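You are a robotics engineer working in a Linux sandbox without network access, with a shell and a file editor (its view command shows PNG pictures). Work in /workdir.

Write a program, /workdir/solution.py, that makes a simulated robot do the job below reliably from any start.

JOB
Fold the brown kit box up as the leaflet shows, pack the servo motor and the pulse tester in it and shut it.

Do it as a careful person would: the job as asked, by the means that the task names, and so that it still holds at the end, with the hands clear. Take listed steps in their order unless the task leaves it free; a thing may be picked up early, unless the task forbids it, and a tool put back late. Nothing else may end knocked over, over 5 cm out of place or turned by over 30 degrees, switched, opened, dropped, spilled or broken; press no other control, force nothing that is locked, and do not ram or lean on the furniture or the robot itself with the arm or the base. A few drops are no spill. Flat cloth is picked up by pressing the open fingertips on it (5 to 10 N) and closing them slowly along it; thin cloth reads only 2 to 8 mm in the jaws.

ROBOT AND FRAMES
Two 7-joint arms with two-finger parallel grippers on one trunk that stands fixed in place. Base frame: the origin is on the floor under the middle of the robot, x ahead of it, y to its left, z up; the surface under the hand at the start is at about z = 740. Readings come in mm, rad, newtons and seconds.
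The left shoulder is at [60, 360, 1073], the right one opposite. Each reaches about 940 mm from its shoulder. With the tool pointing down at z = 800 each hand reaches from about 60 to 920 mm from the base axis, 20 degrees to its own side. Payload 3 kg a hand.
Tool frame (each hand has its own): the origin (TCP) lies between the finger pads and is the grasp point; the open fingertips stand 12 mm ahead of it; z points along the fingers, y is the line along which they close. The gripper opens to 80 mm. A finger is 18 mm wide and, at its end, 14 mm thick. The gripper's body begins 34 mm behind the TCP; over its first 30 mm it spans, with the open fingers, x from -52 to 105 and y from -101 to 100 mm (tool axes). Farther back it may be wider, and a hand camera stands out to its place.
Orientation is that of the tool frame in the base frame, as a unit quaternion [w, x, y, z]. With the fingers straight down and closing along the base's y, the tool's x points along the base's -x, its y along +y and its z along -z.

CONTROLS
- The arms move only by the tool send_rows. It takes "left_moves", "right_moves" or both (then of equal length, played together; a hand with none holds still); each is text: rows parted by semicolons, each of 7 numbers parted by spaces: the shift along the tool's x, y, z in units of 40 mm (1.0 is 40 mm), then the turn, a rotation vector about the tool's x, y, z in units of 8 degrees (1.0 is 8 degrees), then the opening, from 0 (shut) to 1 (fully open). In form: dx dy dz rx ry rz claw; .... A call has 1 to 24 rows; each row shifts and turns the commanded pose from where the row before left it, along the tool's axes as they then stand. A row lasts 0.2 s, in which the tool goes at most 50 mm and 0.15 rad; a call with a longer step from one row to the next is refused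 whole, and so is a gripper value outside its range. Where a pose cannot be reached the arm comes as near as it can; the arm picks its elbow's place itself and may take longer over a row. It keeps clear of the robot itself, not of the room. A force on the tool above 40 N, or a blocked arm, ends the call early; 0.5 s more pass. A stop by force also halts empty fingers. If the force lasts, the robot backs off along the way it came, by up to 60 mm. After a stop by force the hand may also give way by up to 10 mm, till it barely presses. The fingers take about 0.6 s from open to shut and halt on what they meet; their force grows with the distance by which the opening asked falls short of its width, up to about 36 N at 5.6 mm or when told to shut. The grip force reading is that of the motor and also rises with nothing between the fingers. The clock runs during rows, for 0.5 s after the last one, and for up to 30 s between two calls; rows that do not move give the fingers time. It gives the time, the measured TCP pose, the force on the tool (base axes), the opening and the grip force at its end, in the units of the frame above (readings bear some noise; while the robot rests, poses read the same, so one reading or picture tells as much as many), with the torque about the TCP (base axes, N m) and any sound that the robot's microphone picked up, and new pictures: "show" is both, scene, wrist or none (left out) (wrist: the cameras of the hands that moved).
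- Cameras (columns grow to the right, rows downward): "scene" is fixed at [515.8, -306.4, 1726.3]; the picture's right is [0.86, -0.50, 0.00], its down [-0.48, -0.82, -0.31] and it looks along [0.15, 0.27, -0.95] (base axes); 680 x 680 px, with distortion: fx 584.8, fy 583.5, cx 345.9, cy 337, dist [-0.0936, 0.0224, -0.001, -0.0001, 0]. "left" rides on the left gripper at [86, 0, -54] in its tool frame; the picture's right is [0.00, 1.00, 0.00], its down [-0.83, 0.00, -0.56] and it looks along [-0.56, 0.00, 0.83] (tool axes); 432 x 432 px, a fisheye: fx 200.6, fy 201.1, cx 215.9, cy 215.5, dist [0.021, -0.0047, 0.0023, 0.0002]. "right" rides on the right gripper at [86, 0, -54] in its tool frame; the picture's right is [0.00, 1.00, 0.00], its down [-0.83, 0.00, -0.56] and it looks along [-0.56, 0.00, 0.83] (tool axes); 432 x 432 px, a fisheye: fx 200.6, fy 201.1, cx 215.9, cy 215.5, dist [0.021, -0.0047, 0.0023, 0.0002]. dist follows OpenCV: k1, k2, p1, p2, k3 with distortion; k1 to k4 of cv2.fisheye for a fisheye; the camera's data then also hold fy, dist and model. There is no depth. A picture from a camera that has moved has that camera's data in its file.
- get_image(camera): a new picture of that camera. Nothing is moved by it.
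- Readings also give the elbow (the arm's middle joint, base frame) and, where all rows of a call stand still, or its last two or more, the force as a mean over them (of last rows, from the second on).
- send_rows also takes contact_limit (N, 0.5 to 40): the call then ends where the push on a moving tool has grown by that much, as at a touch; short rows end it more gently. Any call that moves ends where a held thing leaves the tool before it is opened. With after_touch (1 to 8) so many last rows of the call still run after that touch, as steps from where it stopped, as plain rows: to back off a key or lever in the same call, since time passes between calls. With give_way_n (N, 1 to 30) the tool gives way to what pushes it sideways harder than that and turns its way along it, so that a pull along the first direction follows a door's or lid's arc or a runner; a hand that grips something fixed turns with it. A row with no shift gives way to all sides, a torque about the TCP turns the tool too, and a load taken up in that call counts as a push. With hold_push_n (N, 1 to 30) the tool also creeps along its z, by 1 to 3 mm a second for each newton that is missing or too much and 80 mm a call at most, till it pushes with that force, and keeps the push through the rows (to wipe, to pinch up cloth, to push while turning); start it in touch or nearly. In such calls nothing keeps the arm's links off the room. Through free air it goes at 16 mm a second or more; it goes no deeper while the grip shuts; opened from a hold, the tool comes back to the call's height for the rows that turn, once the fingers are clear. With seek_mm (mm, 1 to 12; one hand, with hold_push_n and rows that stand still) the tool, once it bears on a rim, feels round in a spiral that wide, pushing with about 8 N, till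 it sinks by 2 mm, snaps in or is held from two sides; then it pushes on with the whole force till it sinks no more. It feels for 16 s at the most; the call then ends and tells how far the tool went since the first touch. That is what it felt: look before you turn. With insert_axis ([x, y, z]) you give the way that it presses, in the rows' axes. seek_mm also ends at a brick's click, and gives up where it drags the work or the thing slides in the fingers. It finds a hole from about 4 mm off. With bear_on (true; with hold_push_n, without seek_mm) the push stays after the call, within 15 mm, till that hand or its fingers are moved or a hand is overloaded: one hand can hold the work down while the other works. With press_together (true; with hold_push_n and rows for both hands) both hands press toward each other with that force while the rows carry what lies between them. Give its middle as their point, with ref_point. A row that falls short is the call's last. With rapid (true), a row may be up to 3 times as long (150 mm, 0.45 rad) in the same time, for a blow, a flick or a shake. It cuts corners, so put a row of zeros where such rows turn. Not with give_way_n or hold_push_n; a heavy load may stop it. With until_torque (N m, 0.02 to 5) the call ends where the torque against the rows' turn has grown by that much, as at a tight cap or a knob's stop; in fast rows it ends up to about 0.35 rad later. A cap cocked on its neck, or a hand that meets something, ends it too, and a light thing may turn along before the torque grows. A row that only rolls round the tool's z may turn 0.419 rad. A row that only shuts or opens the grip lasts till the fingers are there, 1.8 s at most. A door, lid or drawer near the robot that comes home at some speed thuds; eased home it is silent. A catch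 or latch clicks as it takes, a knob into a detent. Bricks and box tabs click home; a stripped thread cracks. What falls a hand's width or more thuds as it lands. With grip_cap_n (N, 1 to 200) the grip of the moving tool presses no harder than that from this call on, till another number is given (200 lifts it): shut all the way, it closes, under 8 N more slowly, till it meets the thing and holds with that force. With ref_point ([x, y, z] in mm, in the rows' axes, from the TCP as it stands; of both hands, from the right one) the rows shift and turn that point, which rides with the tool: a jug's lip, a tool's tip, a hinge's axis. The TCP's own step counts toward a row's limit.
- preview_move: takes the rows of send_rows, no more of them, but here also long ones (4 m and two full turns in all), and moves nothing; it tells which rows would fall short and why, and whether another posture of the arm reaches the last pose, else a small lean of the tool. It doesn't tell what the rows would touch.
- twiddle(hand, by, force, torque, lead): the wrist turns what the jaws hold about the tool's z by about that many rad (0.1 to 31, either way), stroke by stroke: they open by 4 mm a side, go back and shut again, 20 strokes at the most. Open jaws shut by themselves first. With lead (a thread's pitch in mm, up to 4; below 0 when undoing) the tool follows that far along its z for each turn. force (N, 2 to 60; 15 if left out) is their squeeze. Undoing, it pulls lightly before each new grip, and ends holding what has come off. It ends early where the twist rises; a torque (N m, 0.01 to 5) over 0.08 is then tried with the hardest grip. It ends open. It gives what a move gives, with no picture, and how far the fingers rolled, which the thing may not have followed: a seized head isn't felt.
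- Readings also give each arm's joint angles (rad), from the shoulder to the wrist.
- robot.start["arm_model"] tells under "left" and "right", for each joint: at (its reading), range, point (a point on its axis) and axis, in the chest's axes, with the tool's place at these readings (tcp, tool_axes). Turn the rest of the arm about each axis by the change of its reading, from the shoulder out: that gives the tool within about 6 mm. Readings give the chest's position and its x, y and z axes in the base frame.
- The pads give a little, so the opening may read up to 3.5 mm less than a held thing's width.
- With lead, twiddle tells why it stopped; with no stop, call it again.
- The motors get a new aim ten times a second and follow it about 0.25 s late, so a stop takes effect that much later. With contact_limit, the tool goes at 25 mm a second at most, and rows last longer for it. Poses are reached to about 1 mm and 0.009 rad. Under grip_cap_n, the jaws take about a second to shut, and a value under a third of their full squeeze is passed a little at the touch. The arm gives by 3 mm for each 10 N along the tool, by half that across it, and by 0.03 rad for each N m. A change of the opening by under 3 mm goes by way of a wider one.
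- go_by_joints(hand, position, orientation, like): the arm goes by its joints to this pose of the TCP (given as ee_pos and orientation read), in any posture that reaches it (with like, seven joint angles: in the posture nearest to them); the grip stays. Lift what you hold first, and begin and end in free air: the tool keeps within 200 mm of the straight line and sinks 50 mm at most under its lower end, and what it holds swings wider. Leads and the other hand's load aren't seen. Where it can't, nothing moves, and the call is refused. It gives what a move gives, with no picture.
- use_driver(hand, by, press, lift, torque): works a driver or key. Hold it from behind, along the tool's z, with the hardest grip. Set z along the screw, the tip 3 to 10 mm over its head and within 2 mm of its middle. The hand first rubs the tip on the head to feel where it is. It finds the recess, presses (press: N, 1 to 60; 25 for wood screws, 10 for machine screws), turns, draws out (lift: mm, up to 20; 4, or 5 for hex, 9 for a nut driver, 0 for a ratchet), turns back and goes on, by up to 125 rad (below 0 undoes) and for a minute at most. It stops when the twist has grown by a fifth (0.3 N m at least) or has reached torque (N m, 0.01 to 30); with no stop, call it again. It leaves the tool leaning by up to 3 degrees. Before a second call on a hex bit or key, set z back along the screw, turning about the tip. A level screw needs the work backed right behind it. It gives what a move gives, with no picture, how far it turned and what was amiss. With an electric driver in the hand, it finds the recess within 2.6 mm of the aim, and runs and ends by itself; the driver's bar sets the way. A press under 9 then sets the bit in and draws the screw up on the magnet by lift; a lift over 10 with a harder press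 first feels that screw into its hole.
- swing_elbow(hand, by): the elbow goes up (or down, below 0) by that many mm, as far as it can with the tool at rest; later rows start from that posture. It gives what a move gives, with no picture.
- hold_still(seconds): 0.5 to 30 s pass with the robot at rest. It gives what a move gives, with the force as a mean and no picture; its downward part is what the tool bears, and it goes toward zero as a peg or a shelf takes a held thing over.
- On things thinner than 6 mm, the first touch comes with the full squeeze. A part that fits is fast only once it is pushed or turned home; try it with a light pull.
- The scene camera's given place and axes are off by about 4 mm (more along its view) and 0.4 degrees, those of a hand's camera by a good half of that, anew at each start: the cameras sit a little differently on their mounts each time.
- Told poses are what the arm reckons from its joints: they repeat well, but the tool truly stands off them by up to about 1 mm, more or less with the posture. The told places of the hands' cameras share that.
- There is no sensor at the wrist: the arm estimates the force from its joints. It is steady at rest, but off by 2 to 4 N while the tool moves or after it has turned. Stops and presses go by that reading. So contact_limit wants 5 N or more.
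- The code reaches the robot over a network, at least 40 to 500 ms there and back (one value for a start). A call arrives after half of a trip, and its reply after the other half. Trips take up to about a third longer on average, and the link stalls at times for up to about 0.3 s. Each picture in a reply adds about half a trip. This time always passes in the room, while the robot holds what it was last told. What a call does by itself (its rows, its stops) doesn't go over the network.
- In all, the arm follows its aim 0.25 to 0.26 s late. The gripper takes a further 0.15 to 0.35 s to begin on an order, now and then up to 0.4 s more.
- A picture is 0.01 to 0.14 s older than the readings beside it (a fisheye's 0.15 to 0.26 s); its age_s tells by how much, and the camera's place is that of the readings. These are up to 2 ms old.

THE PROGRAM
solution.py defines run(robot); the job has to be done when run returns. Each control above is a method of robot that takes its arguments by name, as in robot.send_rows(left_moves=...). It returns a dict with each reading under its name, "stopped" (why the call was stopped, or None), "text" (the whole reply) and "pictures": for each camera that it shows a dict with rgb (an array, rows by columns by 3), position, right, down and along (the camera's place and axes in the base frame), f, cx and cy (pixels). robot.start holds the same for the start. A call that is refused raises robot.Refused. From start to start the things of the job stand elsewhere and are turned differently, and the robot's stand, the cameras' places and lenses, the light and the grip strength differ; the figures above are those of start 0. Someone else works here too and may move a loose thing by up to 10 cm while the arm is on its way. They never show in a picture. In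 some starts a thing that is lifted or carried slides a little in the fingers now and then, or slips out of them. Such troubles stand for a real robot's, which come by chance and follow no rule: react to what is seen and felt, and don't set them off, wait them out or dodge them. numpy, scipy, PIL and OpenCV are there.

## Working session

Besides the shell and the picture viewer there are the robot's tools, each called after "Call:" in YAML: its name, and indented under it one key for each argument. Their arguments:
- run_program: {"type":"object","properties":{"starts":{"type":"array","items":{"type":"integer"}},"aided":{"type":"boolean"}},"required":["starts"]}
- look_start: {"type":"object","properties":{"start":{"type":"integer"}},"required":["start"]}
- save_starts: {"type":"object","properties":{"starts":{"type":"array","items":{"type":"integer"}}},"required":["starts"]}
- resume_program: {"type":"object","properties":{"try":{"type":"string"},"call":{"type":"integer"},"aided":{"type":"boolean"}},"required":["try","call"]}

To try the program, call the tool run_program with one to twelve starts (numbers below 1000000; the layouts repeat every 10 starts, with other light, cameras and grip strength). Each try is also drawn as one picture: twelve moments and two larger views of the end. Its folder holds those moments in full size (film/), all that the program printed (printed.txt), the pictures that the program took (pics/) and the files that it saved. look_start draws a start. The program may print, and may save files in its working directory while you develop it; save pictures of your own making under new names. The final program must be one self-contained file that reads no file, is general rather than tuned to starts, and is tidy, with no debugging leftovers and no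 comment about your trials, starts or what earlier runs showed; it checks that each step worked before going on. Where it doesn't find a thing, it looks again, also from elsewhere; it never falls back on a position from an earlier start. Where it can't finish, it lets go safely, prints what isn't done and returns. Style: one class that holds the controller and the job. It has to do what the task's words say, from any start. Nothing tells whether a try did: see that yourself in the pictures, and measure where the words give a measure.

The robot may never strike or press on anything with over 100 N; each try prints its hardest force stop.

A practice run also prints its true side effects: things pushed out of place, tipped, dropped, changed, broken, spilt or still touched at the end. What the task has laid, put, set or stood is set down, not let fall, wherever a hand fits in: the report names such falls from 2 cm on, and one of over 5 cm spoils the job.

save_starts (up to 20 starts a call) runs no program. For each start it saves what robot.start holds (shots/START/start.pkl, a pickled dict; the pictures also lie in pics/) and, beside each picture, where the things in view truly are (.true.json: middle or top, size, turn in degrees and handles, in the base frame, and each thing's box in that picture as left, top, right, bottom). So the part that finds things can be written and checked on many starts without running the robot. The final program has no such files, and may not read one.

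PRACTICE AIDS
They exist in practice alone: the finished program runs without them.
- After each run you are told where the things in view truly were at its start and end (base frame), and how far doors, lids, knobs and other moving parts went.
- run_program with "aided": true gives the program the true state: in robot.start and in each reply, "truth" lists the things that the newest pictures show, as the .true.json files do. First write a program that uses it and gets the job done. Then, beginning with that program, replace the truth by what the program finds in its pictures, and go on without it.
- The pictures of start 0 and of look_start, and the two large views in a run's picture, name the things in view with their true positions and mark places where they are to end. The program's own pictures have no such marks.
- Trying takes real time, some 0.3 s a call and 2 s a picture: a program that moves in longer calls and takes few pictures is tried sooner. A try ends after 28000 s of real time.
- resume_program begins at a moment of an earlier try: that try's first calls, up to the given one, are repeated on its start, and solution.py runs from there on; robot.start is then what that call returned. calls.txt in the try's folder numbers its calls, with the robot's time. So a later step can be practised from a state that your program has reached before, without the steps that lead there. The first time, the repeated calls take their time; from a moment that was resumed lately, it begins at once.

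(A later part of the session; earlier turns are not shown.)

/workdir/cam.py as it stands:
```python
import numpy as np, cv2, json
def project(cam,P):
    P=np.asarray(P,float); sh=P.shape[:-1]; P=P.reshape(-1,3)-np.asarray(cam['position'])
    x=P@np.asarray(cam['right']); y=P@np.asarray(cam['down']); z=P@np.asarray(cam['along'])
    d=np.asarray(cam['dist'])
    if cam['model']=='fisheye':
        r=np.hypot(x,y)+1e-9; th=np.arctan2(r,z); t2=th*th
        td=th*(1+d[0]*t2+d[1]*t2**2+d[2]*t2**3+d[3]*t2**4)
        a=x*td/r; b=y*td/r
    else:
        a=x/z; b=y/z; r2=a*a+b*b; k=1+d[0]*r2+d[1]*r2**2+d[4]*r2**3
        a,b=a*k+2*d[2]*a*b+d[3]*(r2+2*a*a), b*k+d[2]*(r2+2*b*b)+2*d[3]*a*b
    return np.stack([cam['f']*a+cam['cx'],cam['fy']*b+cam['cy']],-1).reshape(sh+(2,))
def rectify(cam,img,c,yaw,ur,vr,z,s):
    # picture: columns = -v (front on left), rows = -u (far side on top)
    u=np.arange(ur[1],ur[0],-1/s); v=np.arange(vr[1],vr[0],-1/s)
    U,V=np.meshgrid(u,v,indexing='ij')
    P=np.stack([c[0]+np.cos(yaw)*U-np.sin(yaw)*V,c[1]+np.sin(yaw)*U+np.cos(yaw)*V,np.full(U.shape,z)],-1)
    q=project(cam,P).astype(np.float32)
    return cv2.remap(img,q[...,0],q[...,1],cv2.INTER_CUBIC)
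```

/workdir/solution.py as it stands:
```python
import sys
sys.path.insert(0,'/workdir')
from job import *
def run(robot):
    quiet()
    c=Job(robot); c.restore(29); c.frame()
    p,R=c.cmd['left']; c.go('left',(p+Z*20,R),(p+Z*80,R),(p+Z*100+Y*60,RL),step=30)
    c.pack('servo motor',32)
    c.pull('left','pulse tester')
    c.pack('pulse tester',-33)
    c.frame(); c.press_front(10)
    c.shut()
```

```bash
cd /workdir; for r in 020 021 022; do echo "== $r"; sed -n '6,40p' runs/${r}_start0/solution.py | cut -c1-220; cat runs/${r}_start0/log.txt | cut -c1-170 | tail -22; done; cat runs/023_start0/log.txt | cut -c1-170; echo; cat runs/019_start0/log.txt | cut -c1-170;  grep -l -i "drag\|slide" runs/00*/solution.py runs/01[0-2]*/solution.py
```

```text
== 020
    c=Job(robot); c.restore(19); c.E=36
    c.frame()
    w=c.roll_pose(100,dv=60)
    p,R=c.cmd['left']
    c.go('left',(p+(0,25,10),R),(p+(0,40,70),R),c.up(w,40),c.up(w,-6)); c.st('ready'); c.ang()
    c.go('left',c.roll_pose(100),step=15); c.st('100'); c.ang()
    for a,b in((100,160),(160,200),(200,230),(230,255),(255,270)):
        c.sweep('left',c.roll_pose,a,b,show='both' if b in(200,) else 'none')
    w=c.roll_pose(270,g=0); c.go('left',w,w,w,w,show='both'); c.st('squeezed'); c.ang(); print(c.last['left_gripper_force'])
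    w=c.roll_pose(270,g=.4); c.go('left',w,w,w,c.up(w,70),show='both'); c.st('off'); c.ang()
[1 t=151.2] ready | l p[619.   62.2 820.5] e1.7 0.2d F[ 1.2 -0.6  0.3] o44 q-0.5 0.9 0.9 2.0 -0.7 0.5 0.8
     [580.0, -113.0, 741.0] -180.0 0 fw=50.3 iw=5.0 Fbe=80.1 Ffe=80.2 Fs=78.3 Nbe=80.1 Nfe=83.3 Ns=85.2 wt=34.4
[2 t=153.1] 100 | l p[619.5   2.4 826.6] e1.4 0.1d F[0.9 2.5 0.1] o44 q-0.3 1.0 0.9 1.9 -0.7 0.6 0.9
     [580.0, -113.0, 741.0] -180.0 0 fw=75.7 iw=5.4 Fbe=80.1 Ffe=85.4 Fs=76.4 Nbe=80.1 Nfe=87.6 Ns=85.1 wt=40.2
[3 t=156.0] swept 160 | l p[619.4 -36.5 808.1] e2.1 0.3d F[1.3 2.8 3.1] o36 q-0.2 1.0 0.9 1.8 -0.7 0.6 0.9
     [580.0, -113.0, 741.0] -180.0 0 fw=90.9 iw=10.9 Fbe=80.1 Ffe=105.0 Fs=80.5 Nbe=80.1 Nfe=96.0 Ns=85.1 wt=59.3
[4 t=158.5] swept 200 | l p[619.8 -39.9 788.5] e4.2 0.4d F[ 2.1 -0.1  6.5] o41 q-0.2 1.1 0.8 1.7 -0.7 0.5 0.9
     [580.0, -113.0, 741.0] -180.0 0 fw=90.5 iw=45.5 Fbe=80.1 Ffe=92.2 Fs=87.1 Nbe=80.1 Nfe=96.4 Ns=85.9 wt=61.7
[5 t=160.7] swept 230 | l p[619.3 -37.1 777.2] e2.8 0.4d F[ 0.  -1.   4.9] o32 q-0.1 1.0 0.8 1.7 -0.8 0.6 1.0
     [580.0, -113.0, 741.0] -180.0 0 fw=90.5 iw=64.0 Fbe=80.1 Ffe=93.1 Fs=87.6 Nbe=80.1 Nfe=93.1 Ns=87.6 wt=72.7
   TEXT stopped in row 3 (left hand): the held thing left the tool; the commanded pose is now the measured one
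STOP stopped in row 3 (left hand): the held thing left the tool; the commanded pose is now the measured one
[6 t=162.3] stop | l p[619.7 -32.  774.3] e0.0 0.0d F[2.4 1.4 0.4] o21 q-0.0 1.0 0.7 1.6 -0.8 0.8 1.0
     [580.0, -111.0, 742.0] -180.0 0 fw=88.3 iw=87.3 Fbe=80.0 Ffe=89.4 Fs=87.8 Nbe=80.1 Nfe=89.4 Ns=87.8 wt=71.5
== 021
    c=Job(robot); c.restore(20); c.E=36
    c.cmd['left']=c.meas('left'); c.B=Frame(580,-113,0)
    c.sweep('left',c.roll_pose,250,270)
    w=c.roll_pose(270,g=0); c.go('left',w,w,w,w,show='both'); c.st('squeezed'); c.ang(); print(c.last['left_gripper_force'],c.last.keys())
    w=c.roll_pose(270,g=.4); c.go('left',w,w,w,c.up(w,70),show='both'); c.st('off'); c.ang()
    c.go('right',*c.park('right'),show='both'); c.pic('left'); c.ang()
   TEXT stopped in row 3 (left hand): the held thing left the tool; the commanded pose is now the measured one
STOP stopped in row 3 (left hand): the held thing left the tool; the commanded pose is now the measured one
[1 t=165.6] swept 270 | l p[620.4 -30.2 771.2] e0.0 0.0d F[2.4 0.2 0.3] o9 q0.0 1.0 0.7 1.6 -0.8 0.8 1.0
     [581.0, -114.0, 741.0] -180.0 0 fw=90.0 iw=111.2 Fbe=79.8 Ffe=89.6 Fs=88.3 Nbe=79.8 Nfe=89.6 Ns=88.3 wt=68.8
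[2 t=167.3] squeezed | l p[620.2 -30.2 771.3] e0.5 0.3d F[ 1.1 -0.3 -0.1] o9 q0.0 1.0 0.7 1.6 -0.8 0.8 1.0
     [580.0, -114.0, 742.0] -180.0 0 fw=89.8 iw=106.6 Fbe=79.7 Ffe=89.6 Fs=88.5 Nbe=79.8 Nfe=89.6 Ns=88.5 wt=73.6
36.2 dict_keys(['stopped', 'text', 'time_s', 'left_ee_pos', 'left_orientation', 'left_wrist_force', 'left_mean force', 'left_torque', 'left_opening', 'left_gripper_force'
[3 t=170.2] off | l p[620.  -29.9 842.1] e0.4 0.3d F[ 0.2 -0.8 -2.2] o32 q0.0 0.9 0.7 1.6 -0.7 0.9 1.0
     [581.0, -107.0, 741.0] -179.0 0 fw=52.0 iw=59.9 Fbe=79.6 Ffe=80.3 Fs=78.3 Nbe=79.7 Nfe=81.8 Ns=80.1 wt=41.0
     [581.0, -107.0, 741.0] -179.0 0 fw=52.0 iw=59.9 Fbe=79.6 Ffe=80.2 Fs=78.3 Nbe=79.7 Nfe=81.8 Ns=80.0 wt=41.0
== 022
    c=Job(robot); c.restore(21); c.E=36
    c.cmd['left']=c.meas('left'); c.B=Frame(580,-113,0)
    P=lambda z,g: c.B.pose((40,83,z),yawR(0),(0,0,12.2),g/80)
    c.go('left',P(19,10.5),P(19,10.5),P(9,10.5),step=5); c.st('9'); c.ang()
    for z in(6,4,2,0):
        c.go('left',P(z,10.5),step=5); c.st(z); c.ang()
        if c.last['left_wrist_force'][2]>20: break
    c.go('left',P(z,0),P(z,0),P(z,0),show='wrist'); c.st('squeezed'); c.ang()
    c.go('left',P(z,30),P(z,30),P(z,30),P(12,30),step=5); c.st('open'); c.ang()
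    c.go('left',P(90,30),show='both'); c.st('off'); c.ang()
[1 t=168.0] 9 | l p[620.6 -30.  761. ] e0.6 0.2d F[ 0.3  1.4 -0.5] o11 q0.1 1.0 0.7 1.6 -0.8 0.8 1.0
     [582.0, -113.0, 742.0] 180.0 0 fw=89.9 iw=109.9 Fbe=79.7 Ffe=89.9 Fs=88.0 Nbe=79.7 Nfe=89.9 Ns=88.0 wt=67.6
[2 t=169.1] 6 | l p[620.8 -29.9 759.4] e1.4 0.2d F[0.1 1.5 2.9] o11 q0.1 1.0 0.6 1.6 -0.8 0.8 1.0
     [581.0, -113.0, 741.0] 180.0 0 fw=89.9 iw=110.3 Fbe=79.7 Ffe=89.9 Fs=88.2 Nbe=79.7 Nfe=89.9 Ns=88.2 wt=67.4
[3 t=170.2] 4 | l p[620.8 -30.  759.3] e3.2 0.3d F[-2.2  2.6  5.9] o11 q0.1 1.0 0.6 1.6 -0.8 0.8 1.0
     [581.0, -113.0, 741.0] 180.0 0 fw=89.9 iw=110.3 Fbe=79.7 Ffe=89.9 Fs=88.2 Nbe=79.7 Nfe=89.9 Ns=88.2 wt=67.4
[4 t=171.4] 2 | l p[620.9 -30.  759.2] e5.1 0.4d F[-0.8  1.7  8.9] o11 q0.1 1.0 0.6 1.6 -0.8 0.8 1.0
     [582.0, -113.0, 741.0] 180.0 0 fw=89.9 iw=109.8 Fbe=79.7 Ffe=89.8 Fs=88.2 Nbe=79.7 Nfe=89.8 Ns=88.2 wt=67.9
[5 t=172.5] 0 | l p[621. -30. 759.] e6.9 0.5d F[-2.8  3.3 13. ] o11 q0.1 1.0 0.6 1.6 -0.8 0.8 1.0
     [582.0, -113.0, 741.0] 180.0 0 fw=89.8 iw=108.0 Fbe=79.7 Ffe=89.7 Fs=88.3 Nbe=79.7 Nfe=89.7 Ns=88.3 wt=69.7
[6 t=174.3] squeezed | l p[621.2 -29.8 759.1] e7.0 0.5d F[-3.   3.9 14.3] o9 q0.1 1.0 0.6 1.6 -0.8 0.8 1.0
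     [582.0, -113.0, 742.0] 180.0 0 fw=90.1 iw=110.1 Fbe=79.6 Ffe=89.7 Fs=88.3 Nbe=79.6 Nfe=89.7 Ns=88.3 wt=70.0
[7 t=177.4] open | l p[620.1 -29.6 764.1] e0.4 0.3d F[-0.3 -0.3 -0.3] o30 q0.1 1.0 0.6 1.6 -0.8 0.8 1.0
     [582.0, -104.0, 741.0] -179.0 0 fw=88.1 iw=94.9 Fbe=79.5 Ffe=89.4 Fs=87.3 Nbe=79.6 Nfe=89.4 Ns=87.3 wt=59.2
[8 t=178.8] off | l p[619.9 -29.6 841.6] e0.7 0.3d F[-0.2  0.5 -1.8] o30 q0.0 0.9 0.7 1.6 -0.7 0.9 1.0
     [583.0, -102.0, 741.0] -180.0 0 fw=52.0 iw=64.3 Fbe=79.5 Ffe=80.6 Fs=78.5 Nbe=79.5 Nfe=82.1 Ns=80.3 wt=39.6
[1 t=175.6] -3 | l p[621.  -29.9 759.1] e10.0 0.5d F[-3.8  6.7 20.3] o9 q0.1 1.0 0.6 1.6 -0.8 0.8 1.0
     [582.0, -113.0, 742.0] 180.0 0 fw=90.2 iw=110.1 Fbe=79.6 Ffe=89.8 Fs=88.3 Nbe=79.6 Nfe=89.8 Ns=88.3 wt=70.0
[2 t=176.8] -6 | l p[621.1 -30.1 759.1] e12.9 0.5d F[-6.   9.4 26.3] o9 q0.1 1.0 0.6 1.6 -0.8 0.8 1.0
     [582.0, -114.0, 742.0] 180.0 0 fw=90.3 iw=110.1 Fbe=79.6 Ffe=89.8 Fs=88.3 Nbe=79.6 Nfe=89.8 Ns=88.3 wt=70.0
[3 t=177.9] -9 | l p[621.2 -30.2 759.1] e15.9 0.5d F[-8.6 11.2 32.5] o9 q0.1 1.0 0.6 1.6 -0.8 0.8 1.0
     [582.0, -114.0, 742.0] 180.0 0 fw=90.4 iw=110.0 Fbe=79.6 Ffe=89.8 Fs=88.3 Nbe=79.6 Nfe=89.8 Ns=88.3 wt=70.1
[4 t=179.3] cap15 | l p[621.7 -30.4 758.2] e15.1 0.5d F[-7.9 10.8 31.1] o9 q0.1 1.0 0.6 1.6 -0.8 0.8 1.0
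     [582.0, -114.0, 742.0] 180.0 0 fw=90.2 iw=103.8 Fbe=79.6 Ffe=89.7 Fs=88.7 Nbe=79.6 Nfe=89.7 Ns=88.7 wt=76.5
   TEXT heard: click, click
[5 t=180.6] cap8 | l p[621.9 -30.6 757.7] e14.6 0.6d F[-4.5  8.  28.9] o10 q0.1 1.0 0.6 1.6 -0.8 0.8 1.0
     [582.0, -114.0, 742.0] 180.0 0 fw=89.8 iw=99.0 Fbe=79.6 Ffe=89.6 Fs=88.8 Nbe=79.6 Nfe=89.6 Ns=88.8 wt=81.2
[6 t=182.4] cap4 | l p[622.1 -31.  757.6] e14.6 0.7d F[-5.   6.4 28.1] o10 q0.1 1.0 0.6 1.6 -0.8 0.8 1.0
     [582.0, -114.0, 742.0] 180.0 0 fw=90.0 iw=96.7 Fbe=79.6 Ffe=89.8 Fs=88.9 Nbe=79.6 Nfe=89.8 Ns=88.9 wt=83.0
[8 t=186.2] open | l p[622.3 -31.5 757.9] e15.0 0.8d F[1.1 0.7 1.1] o30 q0.1 1.0 0.6 1.6 -0.8 0.8 1.0
     [582.0, -115.0, 741.0] 180.0 0 fw=89.4 iw=96.2 Fbe=79.6 Ffe=89.6 Fs=88.9 Nbe=79.6 Nfe=89.6 Ns=88.9 wt=82.9
[9 t=188.2] open | l p[619.9 -30.1 764.1] e0.2 0.3d F[ 1.  -0.1 -1.4] o30 q0.1 1.0 0.6 1.6 -0.8 0.8 1.0
     [582.0, -115.0, 741.0] 180.0 0 fw=89.4 iw=96.1 Fbe=79.6 Ffe=89.6 Fs=88.9 Nbe=79.6 Nfe=89.6 Ns=88.9 wt=83.0
[10 t=189.6] off | l p[620.  -30.2 842.1] e0.2 0.3d F[ 1.7 -0.4 -0.1] o30 q0.0 0.9 0.7 1.6 -0.7 0.9 1.0
     [582.0, -115.0, 741.0] 180.0 0 fw=89.4 iw=96.1 Fbe=79.6 Ffe=89.6 Fs=88.9 Nbe=79.6 Nfe=89.6 Ns=88.9 wt=83.0

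[2 t=130.1] ready | l p[474.9  88.6 729.9] e2.5 0.5d F[2.9 3.9 1.8] o80 q-0.7 1.1 0.9 2.3 -1.5 0.3 -0.3
     [580.0, -113.0, 741.0] -180.0 0 Fbe=80.1 Ffe=80.2 Fs=78.2 Nbe=80.1 Nfe=81.8 Ns=85.6
[3 t=132.0] swept 20 | l p[473.9  76.6 770.2] e2.5 0.7d F[ 0.2 12.8  2.7] o79 q-0.7 1.0 1.0 2.3 -1.4 0.4 -0.3
     [580.0, -113.0, 741.0] -180.0 0 fw=5.8 iw=13.3 Fbe=80.1 Ffe=80.2 Fs=78.2 Nbe=80.1 Nfe=81.8 Ns=85.5 wt=13.8
[4 t=133.6] swept 45 | l p[474.5  51.4 807.7] e1.1 0.4d F[4.  8.1 1.8] o80 q-0.7 1.0 1.1 2.3 -1.3 0.4 -0.3
     [580.0, -113.0, 741.0] -180.0 0 fw=29.5 iw=13.4 Fbe=80.1 Ffe=80.2 Fs=78.2 Nbe=80.1 Nfe=81.8 Ns=85.5 wt=19.1
[5 t=135.2] swept 70 | l p[473.8  14.6 830.1] e1.8 0.2d F[ 3.2  5.6 -0.3] o80 q-0.6 1.0 1.1 2.3 -1.2 0.5 -0.2
     [580.0, -113.0, 741.0] -180.0 0 fw=64.1 iw=6.5 Fbe=80.1 Ffe=82.1 Fs=77.3 Nbe=80.1 Nfe=85.9 Ns=85.5 wt=12.7
[6 t=136.9] swept 100 | l p[474.2 -29.6 834.6] e1.4 0.3d F[4.2 6.7 1.9] o80 q-0.5 1.0 1.1 2.2 -1.2 0.5 -0.2
     [580.0, -113.0, 741.0] -180.0 0 fw=90.7 iw=9.0 Fbe=80.1 Ffe=93.0 Fs=76.2 Nbe=80.1 Nfe=91.6 Ns=85.4 wt=16.3
[7 t=139.1] swept 130 | l p[474.3 -44.3 824.1] e2.3 0.3d F[1.5 6.  3.3] o80 q-0.5 1.0 1.1 2.2 -1.3 0.5 -0.1
     [580.0, -113.0, 741.0] -180.0 0 fw=90.9 iw=13.7 Fbe=80.1 Ffe=97.8 Fs=77.8 Nbe=80.1 Nfe=95.3 Ns=85.4 wt=37.3
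[8 t=141.1] swept 170 | l p[474.4 -53.  808.1] e5.8 1.0d F[ 0.2  7.6 11.9] o79 q-0.4 1.1 1.0 2.1 -1.3 0.4 -0.1
     [580.0, -113.0, 741.0] -180.0 0 fw=91.0 iw=17.4 Fbe=80.1 Ffe=97.8 Fs=85.0 Nbe=80.1 Nfe=98.3 Ns=85.4 wt=68.3
[9 t=144.0] swept 100 | l p[474.  -29.7 834.7] e1.6 0.2d F[2.7 3.7 0.8] o80 q-0.5 1.0 1.1 2.2 -1.2 0.5 -0.2
     [580.0, -113.0, 741.0] -180.0 0 fw=77.7 iw=6.7 Fbe=80.1 Ffe=97.8 Fs=78.7 Nbe=80.1 Nfe=87.9 Ns=85.5 wt=42.7
[10 t=146.1] swept 50 | l p[473.9  43.8 813.3] e1.7 0.2d F[3.4 4.  0.2] o80 q-0.7 1.0 1.1 2.3 -1.3 0.4 -0.3
     [580.0, -113.0, 741.0] -180.0 0 fw=50.6 iw=5.0 Fbe=80.1 Ffe=80.2 Fs=78.3 Nbe=80.1 Nfe=83.6 Ns=85.5 wt=34.4
runs/006_start0/solution.py
```

```bash
cd /workdir; python3 - <<'E'
import cv2,numpy as np,glob
ims=[]
for s in (2,4,5,6,9,17):
    r=[cv2.resize(cv2.imread(glob.glob(f'shots/{s}/pics/*{c}.png')[0]),(300,300),interpolation=cv2.INTER_AREA) for c in('scene','left','right')]
    ims.append(np.hstack(r))
cv2.imwrite('v/s.png',np.vstack([np.hstack(ims[i:i+2]) for i in(0,2,4)]))
E
```

```text
(no output)
```

View /workdir/v/s.png

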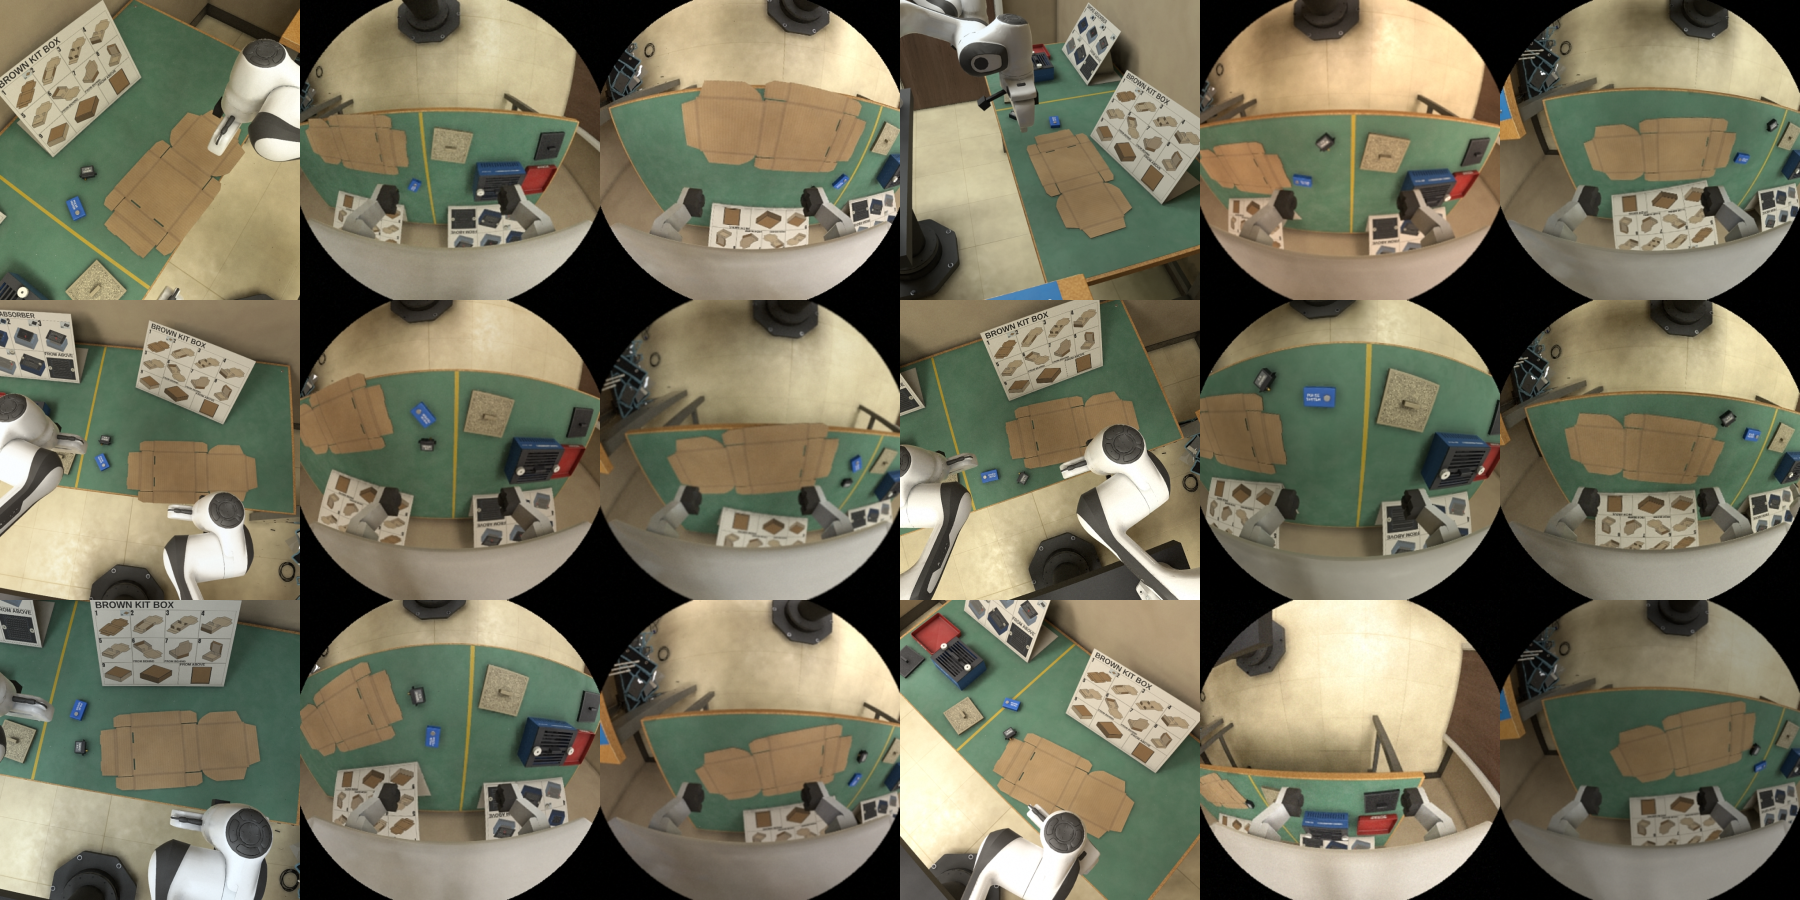

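```bash
cd /workdir; cat > t2.py <<'E'
import json,glob,pickle,numpy as np,cv2
from cam import *
np.set_printoptions(precision=2,suppress=True,linewidth=200)
def truth(s): return {t['name']:t for f in glob.glob(f'shots/{s}/pics/*.true.json') for t in json.load(open(f))['things']}
acc=[]
for s in range(20):
    st=pickle.load(open(f'shots/{s}/start.pkl','rb')); T=truth(s)
    b=T['brown kit box']; o=np.array(b['centre'],float)
    d=o-np.array(T['brown kit box lid flap']['pivot']) if 'brown kit box lid flap' in T else None
    yaw=np.arctan2(-d[0],d[1]) if d is not None else np.radians(b['yaw']%360-180)
    out=[]
    for n in('right','left'):
        c=st['pictures'][n]; im=cv2.GaussianBlur(c['rgb'].astype(np.float32),(0,0),1)+2
        def col(P):
            q=project(c,np.array(P,float)); x,y=int(q[0]),int(q[1]); return px(x,y)
        def px(x,y):
            if not(5<x<427 and 5<y<427): return '   -   '
            p=im[y-3:y+4,x-3:x+4].reshape(-1,3); m=p.mean(0)
            return '%3.0f %5.2f %5.2f'%(m[1],np.log(m[0]/m[1]),np.log(m[2]/m[1]))
        out.append(f"card {col(o)} floor {col([300,c['position'][1],0])} grn {col([o[0]+170,o[1],740])} grip {px(216,385)}")
    print(s,' | '.join(out))
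    if s in(4,9,6,14,16,19):
        c=st['pictures']['right']; acc.append(rectify(c,c['rgb'],o,yaw,(-145,145),(-350,200),741.5,2.5))
cv2.imwrite('v/s.png',np.mean(acc,0).astype(np.uint8)[...,::-1])
E
python3 t2.py; cat geo0.py | head -30; ls runs/00[2-9]*/pics/*left.png | head -30 | tr '\n' ' '
```

```text
0 card  86  0.26 -0.39 floor 108  0.12 -0.26 grn  74 -0.22 -0.26 grip 110  0.08 -0.12 | card  99  0.29 -0.41 floor 154  0.15 -0.26 grn  87 -0.18 -0.28 grip 144  0.12 -0.14
1 card 132  0.18 -0.29 floor 177  0.05 -0.16 grn 113 -0.31 -0.17 grip 174  0.01 -0.03 | card 136  0.22 -0.32 floor 236  0.08 -0.17 grn 118 -0.28 -0.20 grip 204  0.05 -0.06
2 card 141  0.22 -0.35 floor 163  0.10 -0.25 grn 123 -0.24 -0.22 grip 165  0.06 -0.11 | card 115  0.21 -0.38 floor 162  0.08 -0.24 grn 104 -0.27 -0.25 grip 149  0.05 -0.14
3 card 125  0.19 -0.32 floor 164  0.07 -0.19 grn  46  0.04 -0.11 grip 171  0.02 -0.04 | card 153  0.19 -0.35 floor 257  0.00 -0.16 grn  61  0.03 -0.11 grip 207  0.02 -0.07
4 card 130  0.19 -0.36 floor 133  0.08 -0.26 grn 124 -0.07 -0.16 grip 147  0.02 -0.10 | card 134  0.30 -0.41 floor 189  0.16 -0.26 grn 125  0.03 -0.23 grip 140  0.15 -0.18
5 card 108  0.22 -0.37 floor 132  0.07 -0.25 grn  93 -0.29 -0.25 grip 168  0.02 -0.07 | card 103  0.26 -0.41 floor 164  0.12 -0.25 grn  85 -0.24 -0.29 grip 153  0.07 -0.12
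6 card  99  0.21 -0.41 floor 132  0.09 -0.28 grn  84 -0.29 -0.27 grip 158  0.02 -0.10 | card  89  0.22 -0.41 floor 157  0.07 -0.26 grn  74 -0.28 -0.27 grip 142  0.03 -0.12
7 card 136  0.27 -0.39 floor 180  0.14 -0.24 grn 123 -0.20 -0.25 grip 183  0.10 -0.10 | card 115  0.27 -0.39 floor 207  0.11 -0.22 grn 103 -0.21 -0.26 grip 167  0.09 -0.11
8 card 112  0.25 -0.41 floor 145  0.12 -0.28 grn  94 -0.21 -0.27 grip 146  0.07 -0.11 | card 131  0.26 -0.41 floor 228  0.11 -0.25 grn 110 -0.19 -0.28 grip 196  0.09 -0.12
9 card 124  0.23 -0.33 floor 168  0.10 -0.23 grn  92 -0.27 -0.22 grip 111  0.08 -0.10 | card 121  0.21 -0.34 floor 164  0.08 -0.21 grn  93 -0.28 -0.22 grip 159  0.04 -0.07
10 card 110  0.26 -0.42 floor 139  0.12 -0.30 grn 105 -0.21 -0.28 grip 167  0.07 -0.11 | card 143  0.26 -0.40 floor 228  0.11 -0.24 grn 136 -0.17 -0.26 grip 206  0.09 -0.11
11 card  96  0.31 -0.43 floor 122  0.16 -0.30 grn  91 -0.21 -0.30 grip 127  0.12 -0.13 | card 126  0.23 -0.39 floor 186  0.09 -0.24 grn  50  0.07 -0.16 grip 160  0.06 -0.12
12 card 139  0.25 -0.38 floor 155  0.13 -0.28 grn 121 -0.21 -0.26 grip 147  0.10 -0.14 | card 108  0.20 -0.35 floor 150  0.07 -0.22 grn  93 -0.27 -0.23 grip 128  0.05 -0.13
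13 card 132  0.16 -0.36 floor 166  0.04 -0.22 grn 113 -0.31 -0.23 grip 157  0.01 -0.09 | card 139  0.20 -0.41 floor 213  0.08 -0.25 grn  53  0.07 -0.19 grip 180  0.05 -0.13
14 card 107  0.23 -0.39 floor 134  0.11 -0.27 grn 104 -0.02 -0.19 grip 125  0.08 -0.15 | card 100  0.24 -0.41 floor 152  0.10 -0.25 grn  96 -0.04 -0.22 grip 125  0.07 -0.17
15 card 133  0.26 -0.37 floor 157  0.14 -0.25 grn 118 -0.23 -0.25 grip 158  0.10 -0.11 | card 127  0.22 -0.35 floor 200  0.10 -0.20 grn 110 -0.26 -0.23 grip 163  0.06 -0.08
16 card 111  0.19 -0.35 floor 153  0.06 -0.21 grn  96 -0.23 -0.19 grip 158  0.02 -0.07 | card 113  0.13 -0.31 floor 191 -0.01 -0.16 grn 150 -0.06 -0.05 grip 170 -0.04 -0.05
17 card 101  0.18 -0.34 floor 106  0.08 -0.23 grn  87 -0.31 -0.23 grip 130  0.03 -0.07 | card 156  0.20 -0.32 floor 250  0.02 -0.16 grn 132 -0.22 -0.22 grip 215  0.05 -0.08
18 card 136  0.24 -0.34 floor 183  0.11 -0.19 grn 122 -0.21 -0.20 grip 193  0.07 -0.06 | card 124  0.17 -0.30 floor 213  0.02 -0.14 grn 119 -0.22 -0.14 grip 186 -0.01 -0.01
19 card 121  0.20 -0.34 floor 141  0.07 -0.25 grn  95 -0.30 -0.23 grip 148  0.02 -0.08 | card 111  0.22 -0.36 floor 165  0.08 -0.23 grn  87 -0.29 -0.26 grip 152  0.04 -0.10
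import json, numpy as np, collections
acc=collections.defaultdict(lambda: collections.defaultdict(list))
for i in range(20):
    T={}
    for c in ['left','right','scene']:
        for t in json.load(open(f'shots/{i}/pics/000_{c}.true.json'))['things']: T[t['name']]=t
    b=T['brown kit box']; c=np.array(b['centre'])
    # yaw from far-apart pivots
    ax=np.array(T['brown kit box lid']['axis']) if 'brown kit box lid' in T else None
    d=c-np.array(T['brown kit box lid']['pivot'])
    far=[n for n in T if 'lid flap' in n]
    if far: d=c-np.array(T[far[0]]['pivot'])
    yaw=np.arctan2(d[1],d[0])-np.pi/2
    R=np.array([[np.cos(yaw),-np.sin(yaw),0],[np.sin(yaw),np.cos(yaw),0],[0,0,1]])
    print(i,b['yaw'],np.degrees(yaw))
    for n,t in T.items():
        if n.startswith('brown kit box ') and 'pivot' in t:
            acc[n]['centre'].append(R.T@(np.array(t['centre'])-c))
            acc[n]['pivot'].append(R.T@(np.array(t['pivot'])-c))
            acc[n]['axis'].append(R.T@(np.array(t['axis'])))
            acc[n]['so'].append(t['shut_open'])
            if 'handles' in t: acc[n]['h'].append(R.T@(np.array(t['handles'][0])-c))
        if n.endswith('inside'): acc[n]['top'].append(R.T@(np.array(t['top'])-c))
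np.set_printoptions(precision=2,suppress=True)
for n,a in sorted(acc.items()):
    print(n,{k:np.mean(v,0) for k,v in a.items()},len(list(a.values())[0]))
runs/002_start0/pics/000_left.png runs/002_start0/pics/003_left.png runs/002_start0/pics/005_left.png runs/003_start0/pics/000_left.png runs/004_start0/pics/000_left.png runs/005_start0/pics/000_left.png runs/006_start0/pics/000_left.png runs/007_start0/pics/000_left.png runs/008_start0/pics/000_left.png 
```

View /workdir/v/s.png

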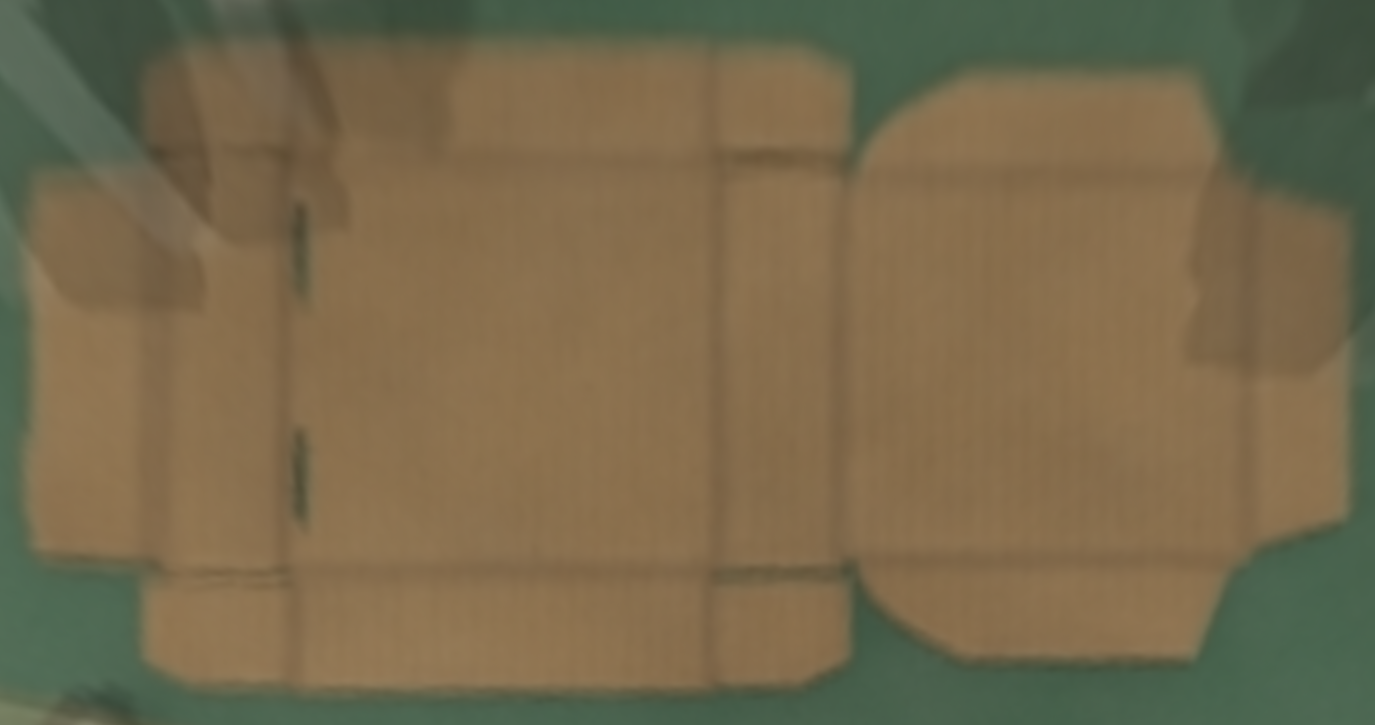

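```bash
cd /workdir; ls; wc -l *.py; cat lib.py
```

```text
__pycache__
cam.py
edge0.py
geo0.py
job.py
kin.py
lib.py
pics
runs
sheet.py
shots
solution.py
start0
t1.py
t2.py
v
   20 cam.py
   23 edge0.py
   26 geo0.py
  285 job.py
   35 kin.py
  100 lib.py
   11 sheet.py
   12 solution.py
   21 t1.py
   24 t2.py
  557 total
import numpy as np, time, json
from scipy.spatial.transform import Rotation as Rot
np.set_printoptions(precision=1,suppress=True,linewidth=200)
def unit(v):
    v=np.asarray(v,float); return v/np.linalg.norm(v)
def rot(axis,deg): return Rot.from_rotvec(unit(axis)*np.radians(deg)).as_matrix()
def q2R(q): return Rot.from_quat([q[1],q[2],q[3],q[0]]).as_matrix()
def R2q(R):
    q=Rot.from_matrix(R).as_quat(); return [float(q[3]),float(q[0]),float(q[1]),float(q[2])]
X,Y,Z=np.eye(3)
DOWN=np.diag([-1.,1,-1])
class Ctl:
    def __init__(s,robot):
        s.r=robot; s.last=robot.start; s.n=0
        s.cmd={h:s.meas(h) for h in('left','right')}
        s.grip={h:min(1,s.last[h+'_opening']/80) for h in('left','right')}
        s.T={}; s.shown={}; s.moved=('left','right'); s.note(s.last)
    def note(s,rep):
        for t in rep.get('truth',[]) or []: s.T[t['name'].replace('brown kit box','').strip() or 'box']=t
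    def meas(s,h): return np.array(s.last[h+'_ee_pos'],float),q2R(s.last[h+'_orientation'])
    def rows(s,h,path):
        p,R=s.cmd[h]; out=[]
        for p1,R1,g in path:
            d=R.T@(p1-p)/40; w=np.degrees(Rot.from_matrix(R.T@R1).as_rotvec())/8
            out.append(' '.join('%.5f'%a for a in[*d,*w,g])); p,R=p1,R1
        return ';'.join(out)
    def send(s,paths,show='none',**k):
        n=max(len(p) for p in paths.values()); s.moved=tuple(paths)
        paths={h:list(p)+[p[-1]]*(n-len(p)) for h,p in paths.items()}
        for i in range(0,n,24):
            a={h+'_moves':s.rows(h,p[i:i+24]) for h,p in paths.items()}
            s.last=s.r.send_rows(**a,show=show if i+24>=n else 'none',**k); s.n+=1
            s.note(s.last)
            for h,p in paths.items():
                e=p[i:i+24][-1]; s.cmd[h]=(e[0],e[1]); s.grip[h]=e[2]
            extra=[l for l in s.last['text'].split('\n') if not l.startswith(('time_s','left_','right_','chest','left joints','right joints','truth'))]
            if extra: print('   TEXT',' | '.join(extra)[:400])
            if 'out of reach' in s.last['text']:
                s.st('SHORT'); s.ang(); raise SystemExit
            if s.last['stopped']:
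                print('STOP',s.last['stopped'])
                for h in s.cmd: s.cmd[h]=s.meas(h)
                if 'held thing' in s.last['stopped']:
                    import re
                    j=i+int(re.search(r'row (\d+)',s.last['stopped']).group(1))
                    if j<n: return s.send({h:s.line(h,[p[j]],20)+p[j+1:] for h,p in paths.items()},show,**k)
                elif 'contact_limit' not in k: s.st('stop'); s.ang(); raise SystemExit
                break
        s.save()
        return s.last
    def save(s):
        import pickle
        with open('state.pkl','ab') as f: pickle.dump((s.last['time_s'],s.cmd,s.grip),f)
    def restore(s,run):
        import pickle,glob
        with open(glob.glob('/workdir/runs/%03d_*/state.pkl'%run)[0],'rb') as f:
            while True:
                try: t,cmd,grip=pickle.load(f)
                except EOFError: break
                if t<=s.last['time_s']+0.01: s.cmd,s.grip=cmd,grip
        s.save()
    def line(s,h,wps,step=40,turn=7.5):
        p,R=s.cmd[h]; g=s.grip[h]; out=[]
        for w in wps:
            p1=np.array(w[0],float) if w[0] is not None else p; R1=w[1] if len(w)>1 and w[1] is not None else R; g=w[2] if len(w)>2 else g
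            rv=Rot.from_matrix(R.T@R1).as_rotvec()
            n=int(max(1,np.ceil(np.linalg.norm(p1-p)/step),np.ceil(np.degrees(np.linalg.norm(rv))/turn)))
            out+=[(p+(p1-p)*i/n,R@Rot.from_rotvec(rv*i/n).as_matrix(),g) for i in range(1,n+1)]
            p,R=p1,R1
        return out
    def go(s,h,*wps,step=40,turn=7.5,**k): return s.send({h:s.line(h,wps,step,turn)},**k)
    def st(s,tag=''):
        o=f"[{s.n} t={s.last['time_s']}] {tag}"
        for h in s.moved:
            p,R=s.meas(h); e=np.degrees(np.linalg.norm(Rot.from_matrix(R.T@s.cmd[h][1]).as_rotvec()))
            o+=f" | {h[0]} p{p} e{np.linalg.norm(p-s.cmd[h][0]):.1f} {e:.1f}d F{np.array(s.last[h+'_wrist_force'])} o{s.last[h+'_opening']:.0f} q{' '.join('%.1f'%a for a in s.last[h+'_joint angles'])}"
        print(o)
    def pic(s,c='scene'):
        r=s.r.get_image(camera=c); s.n+=1; s.note(r); return r
    def ang(s,tag=''):
        b=s.T['box']
        ab=lambda n:''.join(w[0] for w in n.split()).replace('r','N',n.startswith('right')).replace('l','F',n.startswith('left'))
        print('   ',tag,b['centre'],b['yaw'],b['tilt'],' '.join(f"{ab(n)}={t['now']}" for n,t in sorted(s.T.items()) if 'now' in t and abs(t['now']-s.shown.get(n,0))>1))
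        for n,t in s.T.items():
            if 'now' in t and abs(t['now']-s.shown.get(n,0))>1: s.shown[n]=t['now']
class Frame:
    def __init__(s,x,y,yaw,z=740.): s.o=np.array([x,y,z],float); s.R=rot(Z,yaw); s.yaw=yaw
    def p(s,*a): return s.o+s.R@np.array(a if len(a)==3 else a[0],float)
    def pose(s,pt,R,tp=(0,0,12),g=None):
        """tool point tp at box point pt, tool orientation R in box axes"""
        Rw=s.R@R; r=(s.p(pt)-Rw@np.array(tp,float),Rw)
        return r if g is None else r+(g,)
    def inv(s,P): return s.R.T@(np.asarray(P,float)-s.o)
def yawR(a): return rot(Z,a)@DOWN
def true_frame(c):
    T=c.T; o=np.array(T['box']['centre'])
    return Frame(o[0],o[1],(T['box']['yaw'])%360-180)
def quiet():
    import sys
    sys.stdout=open('log.txt','w',buffering=1)
```

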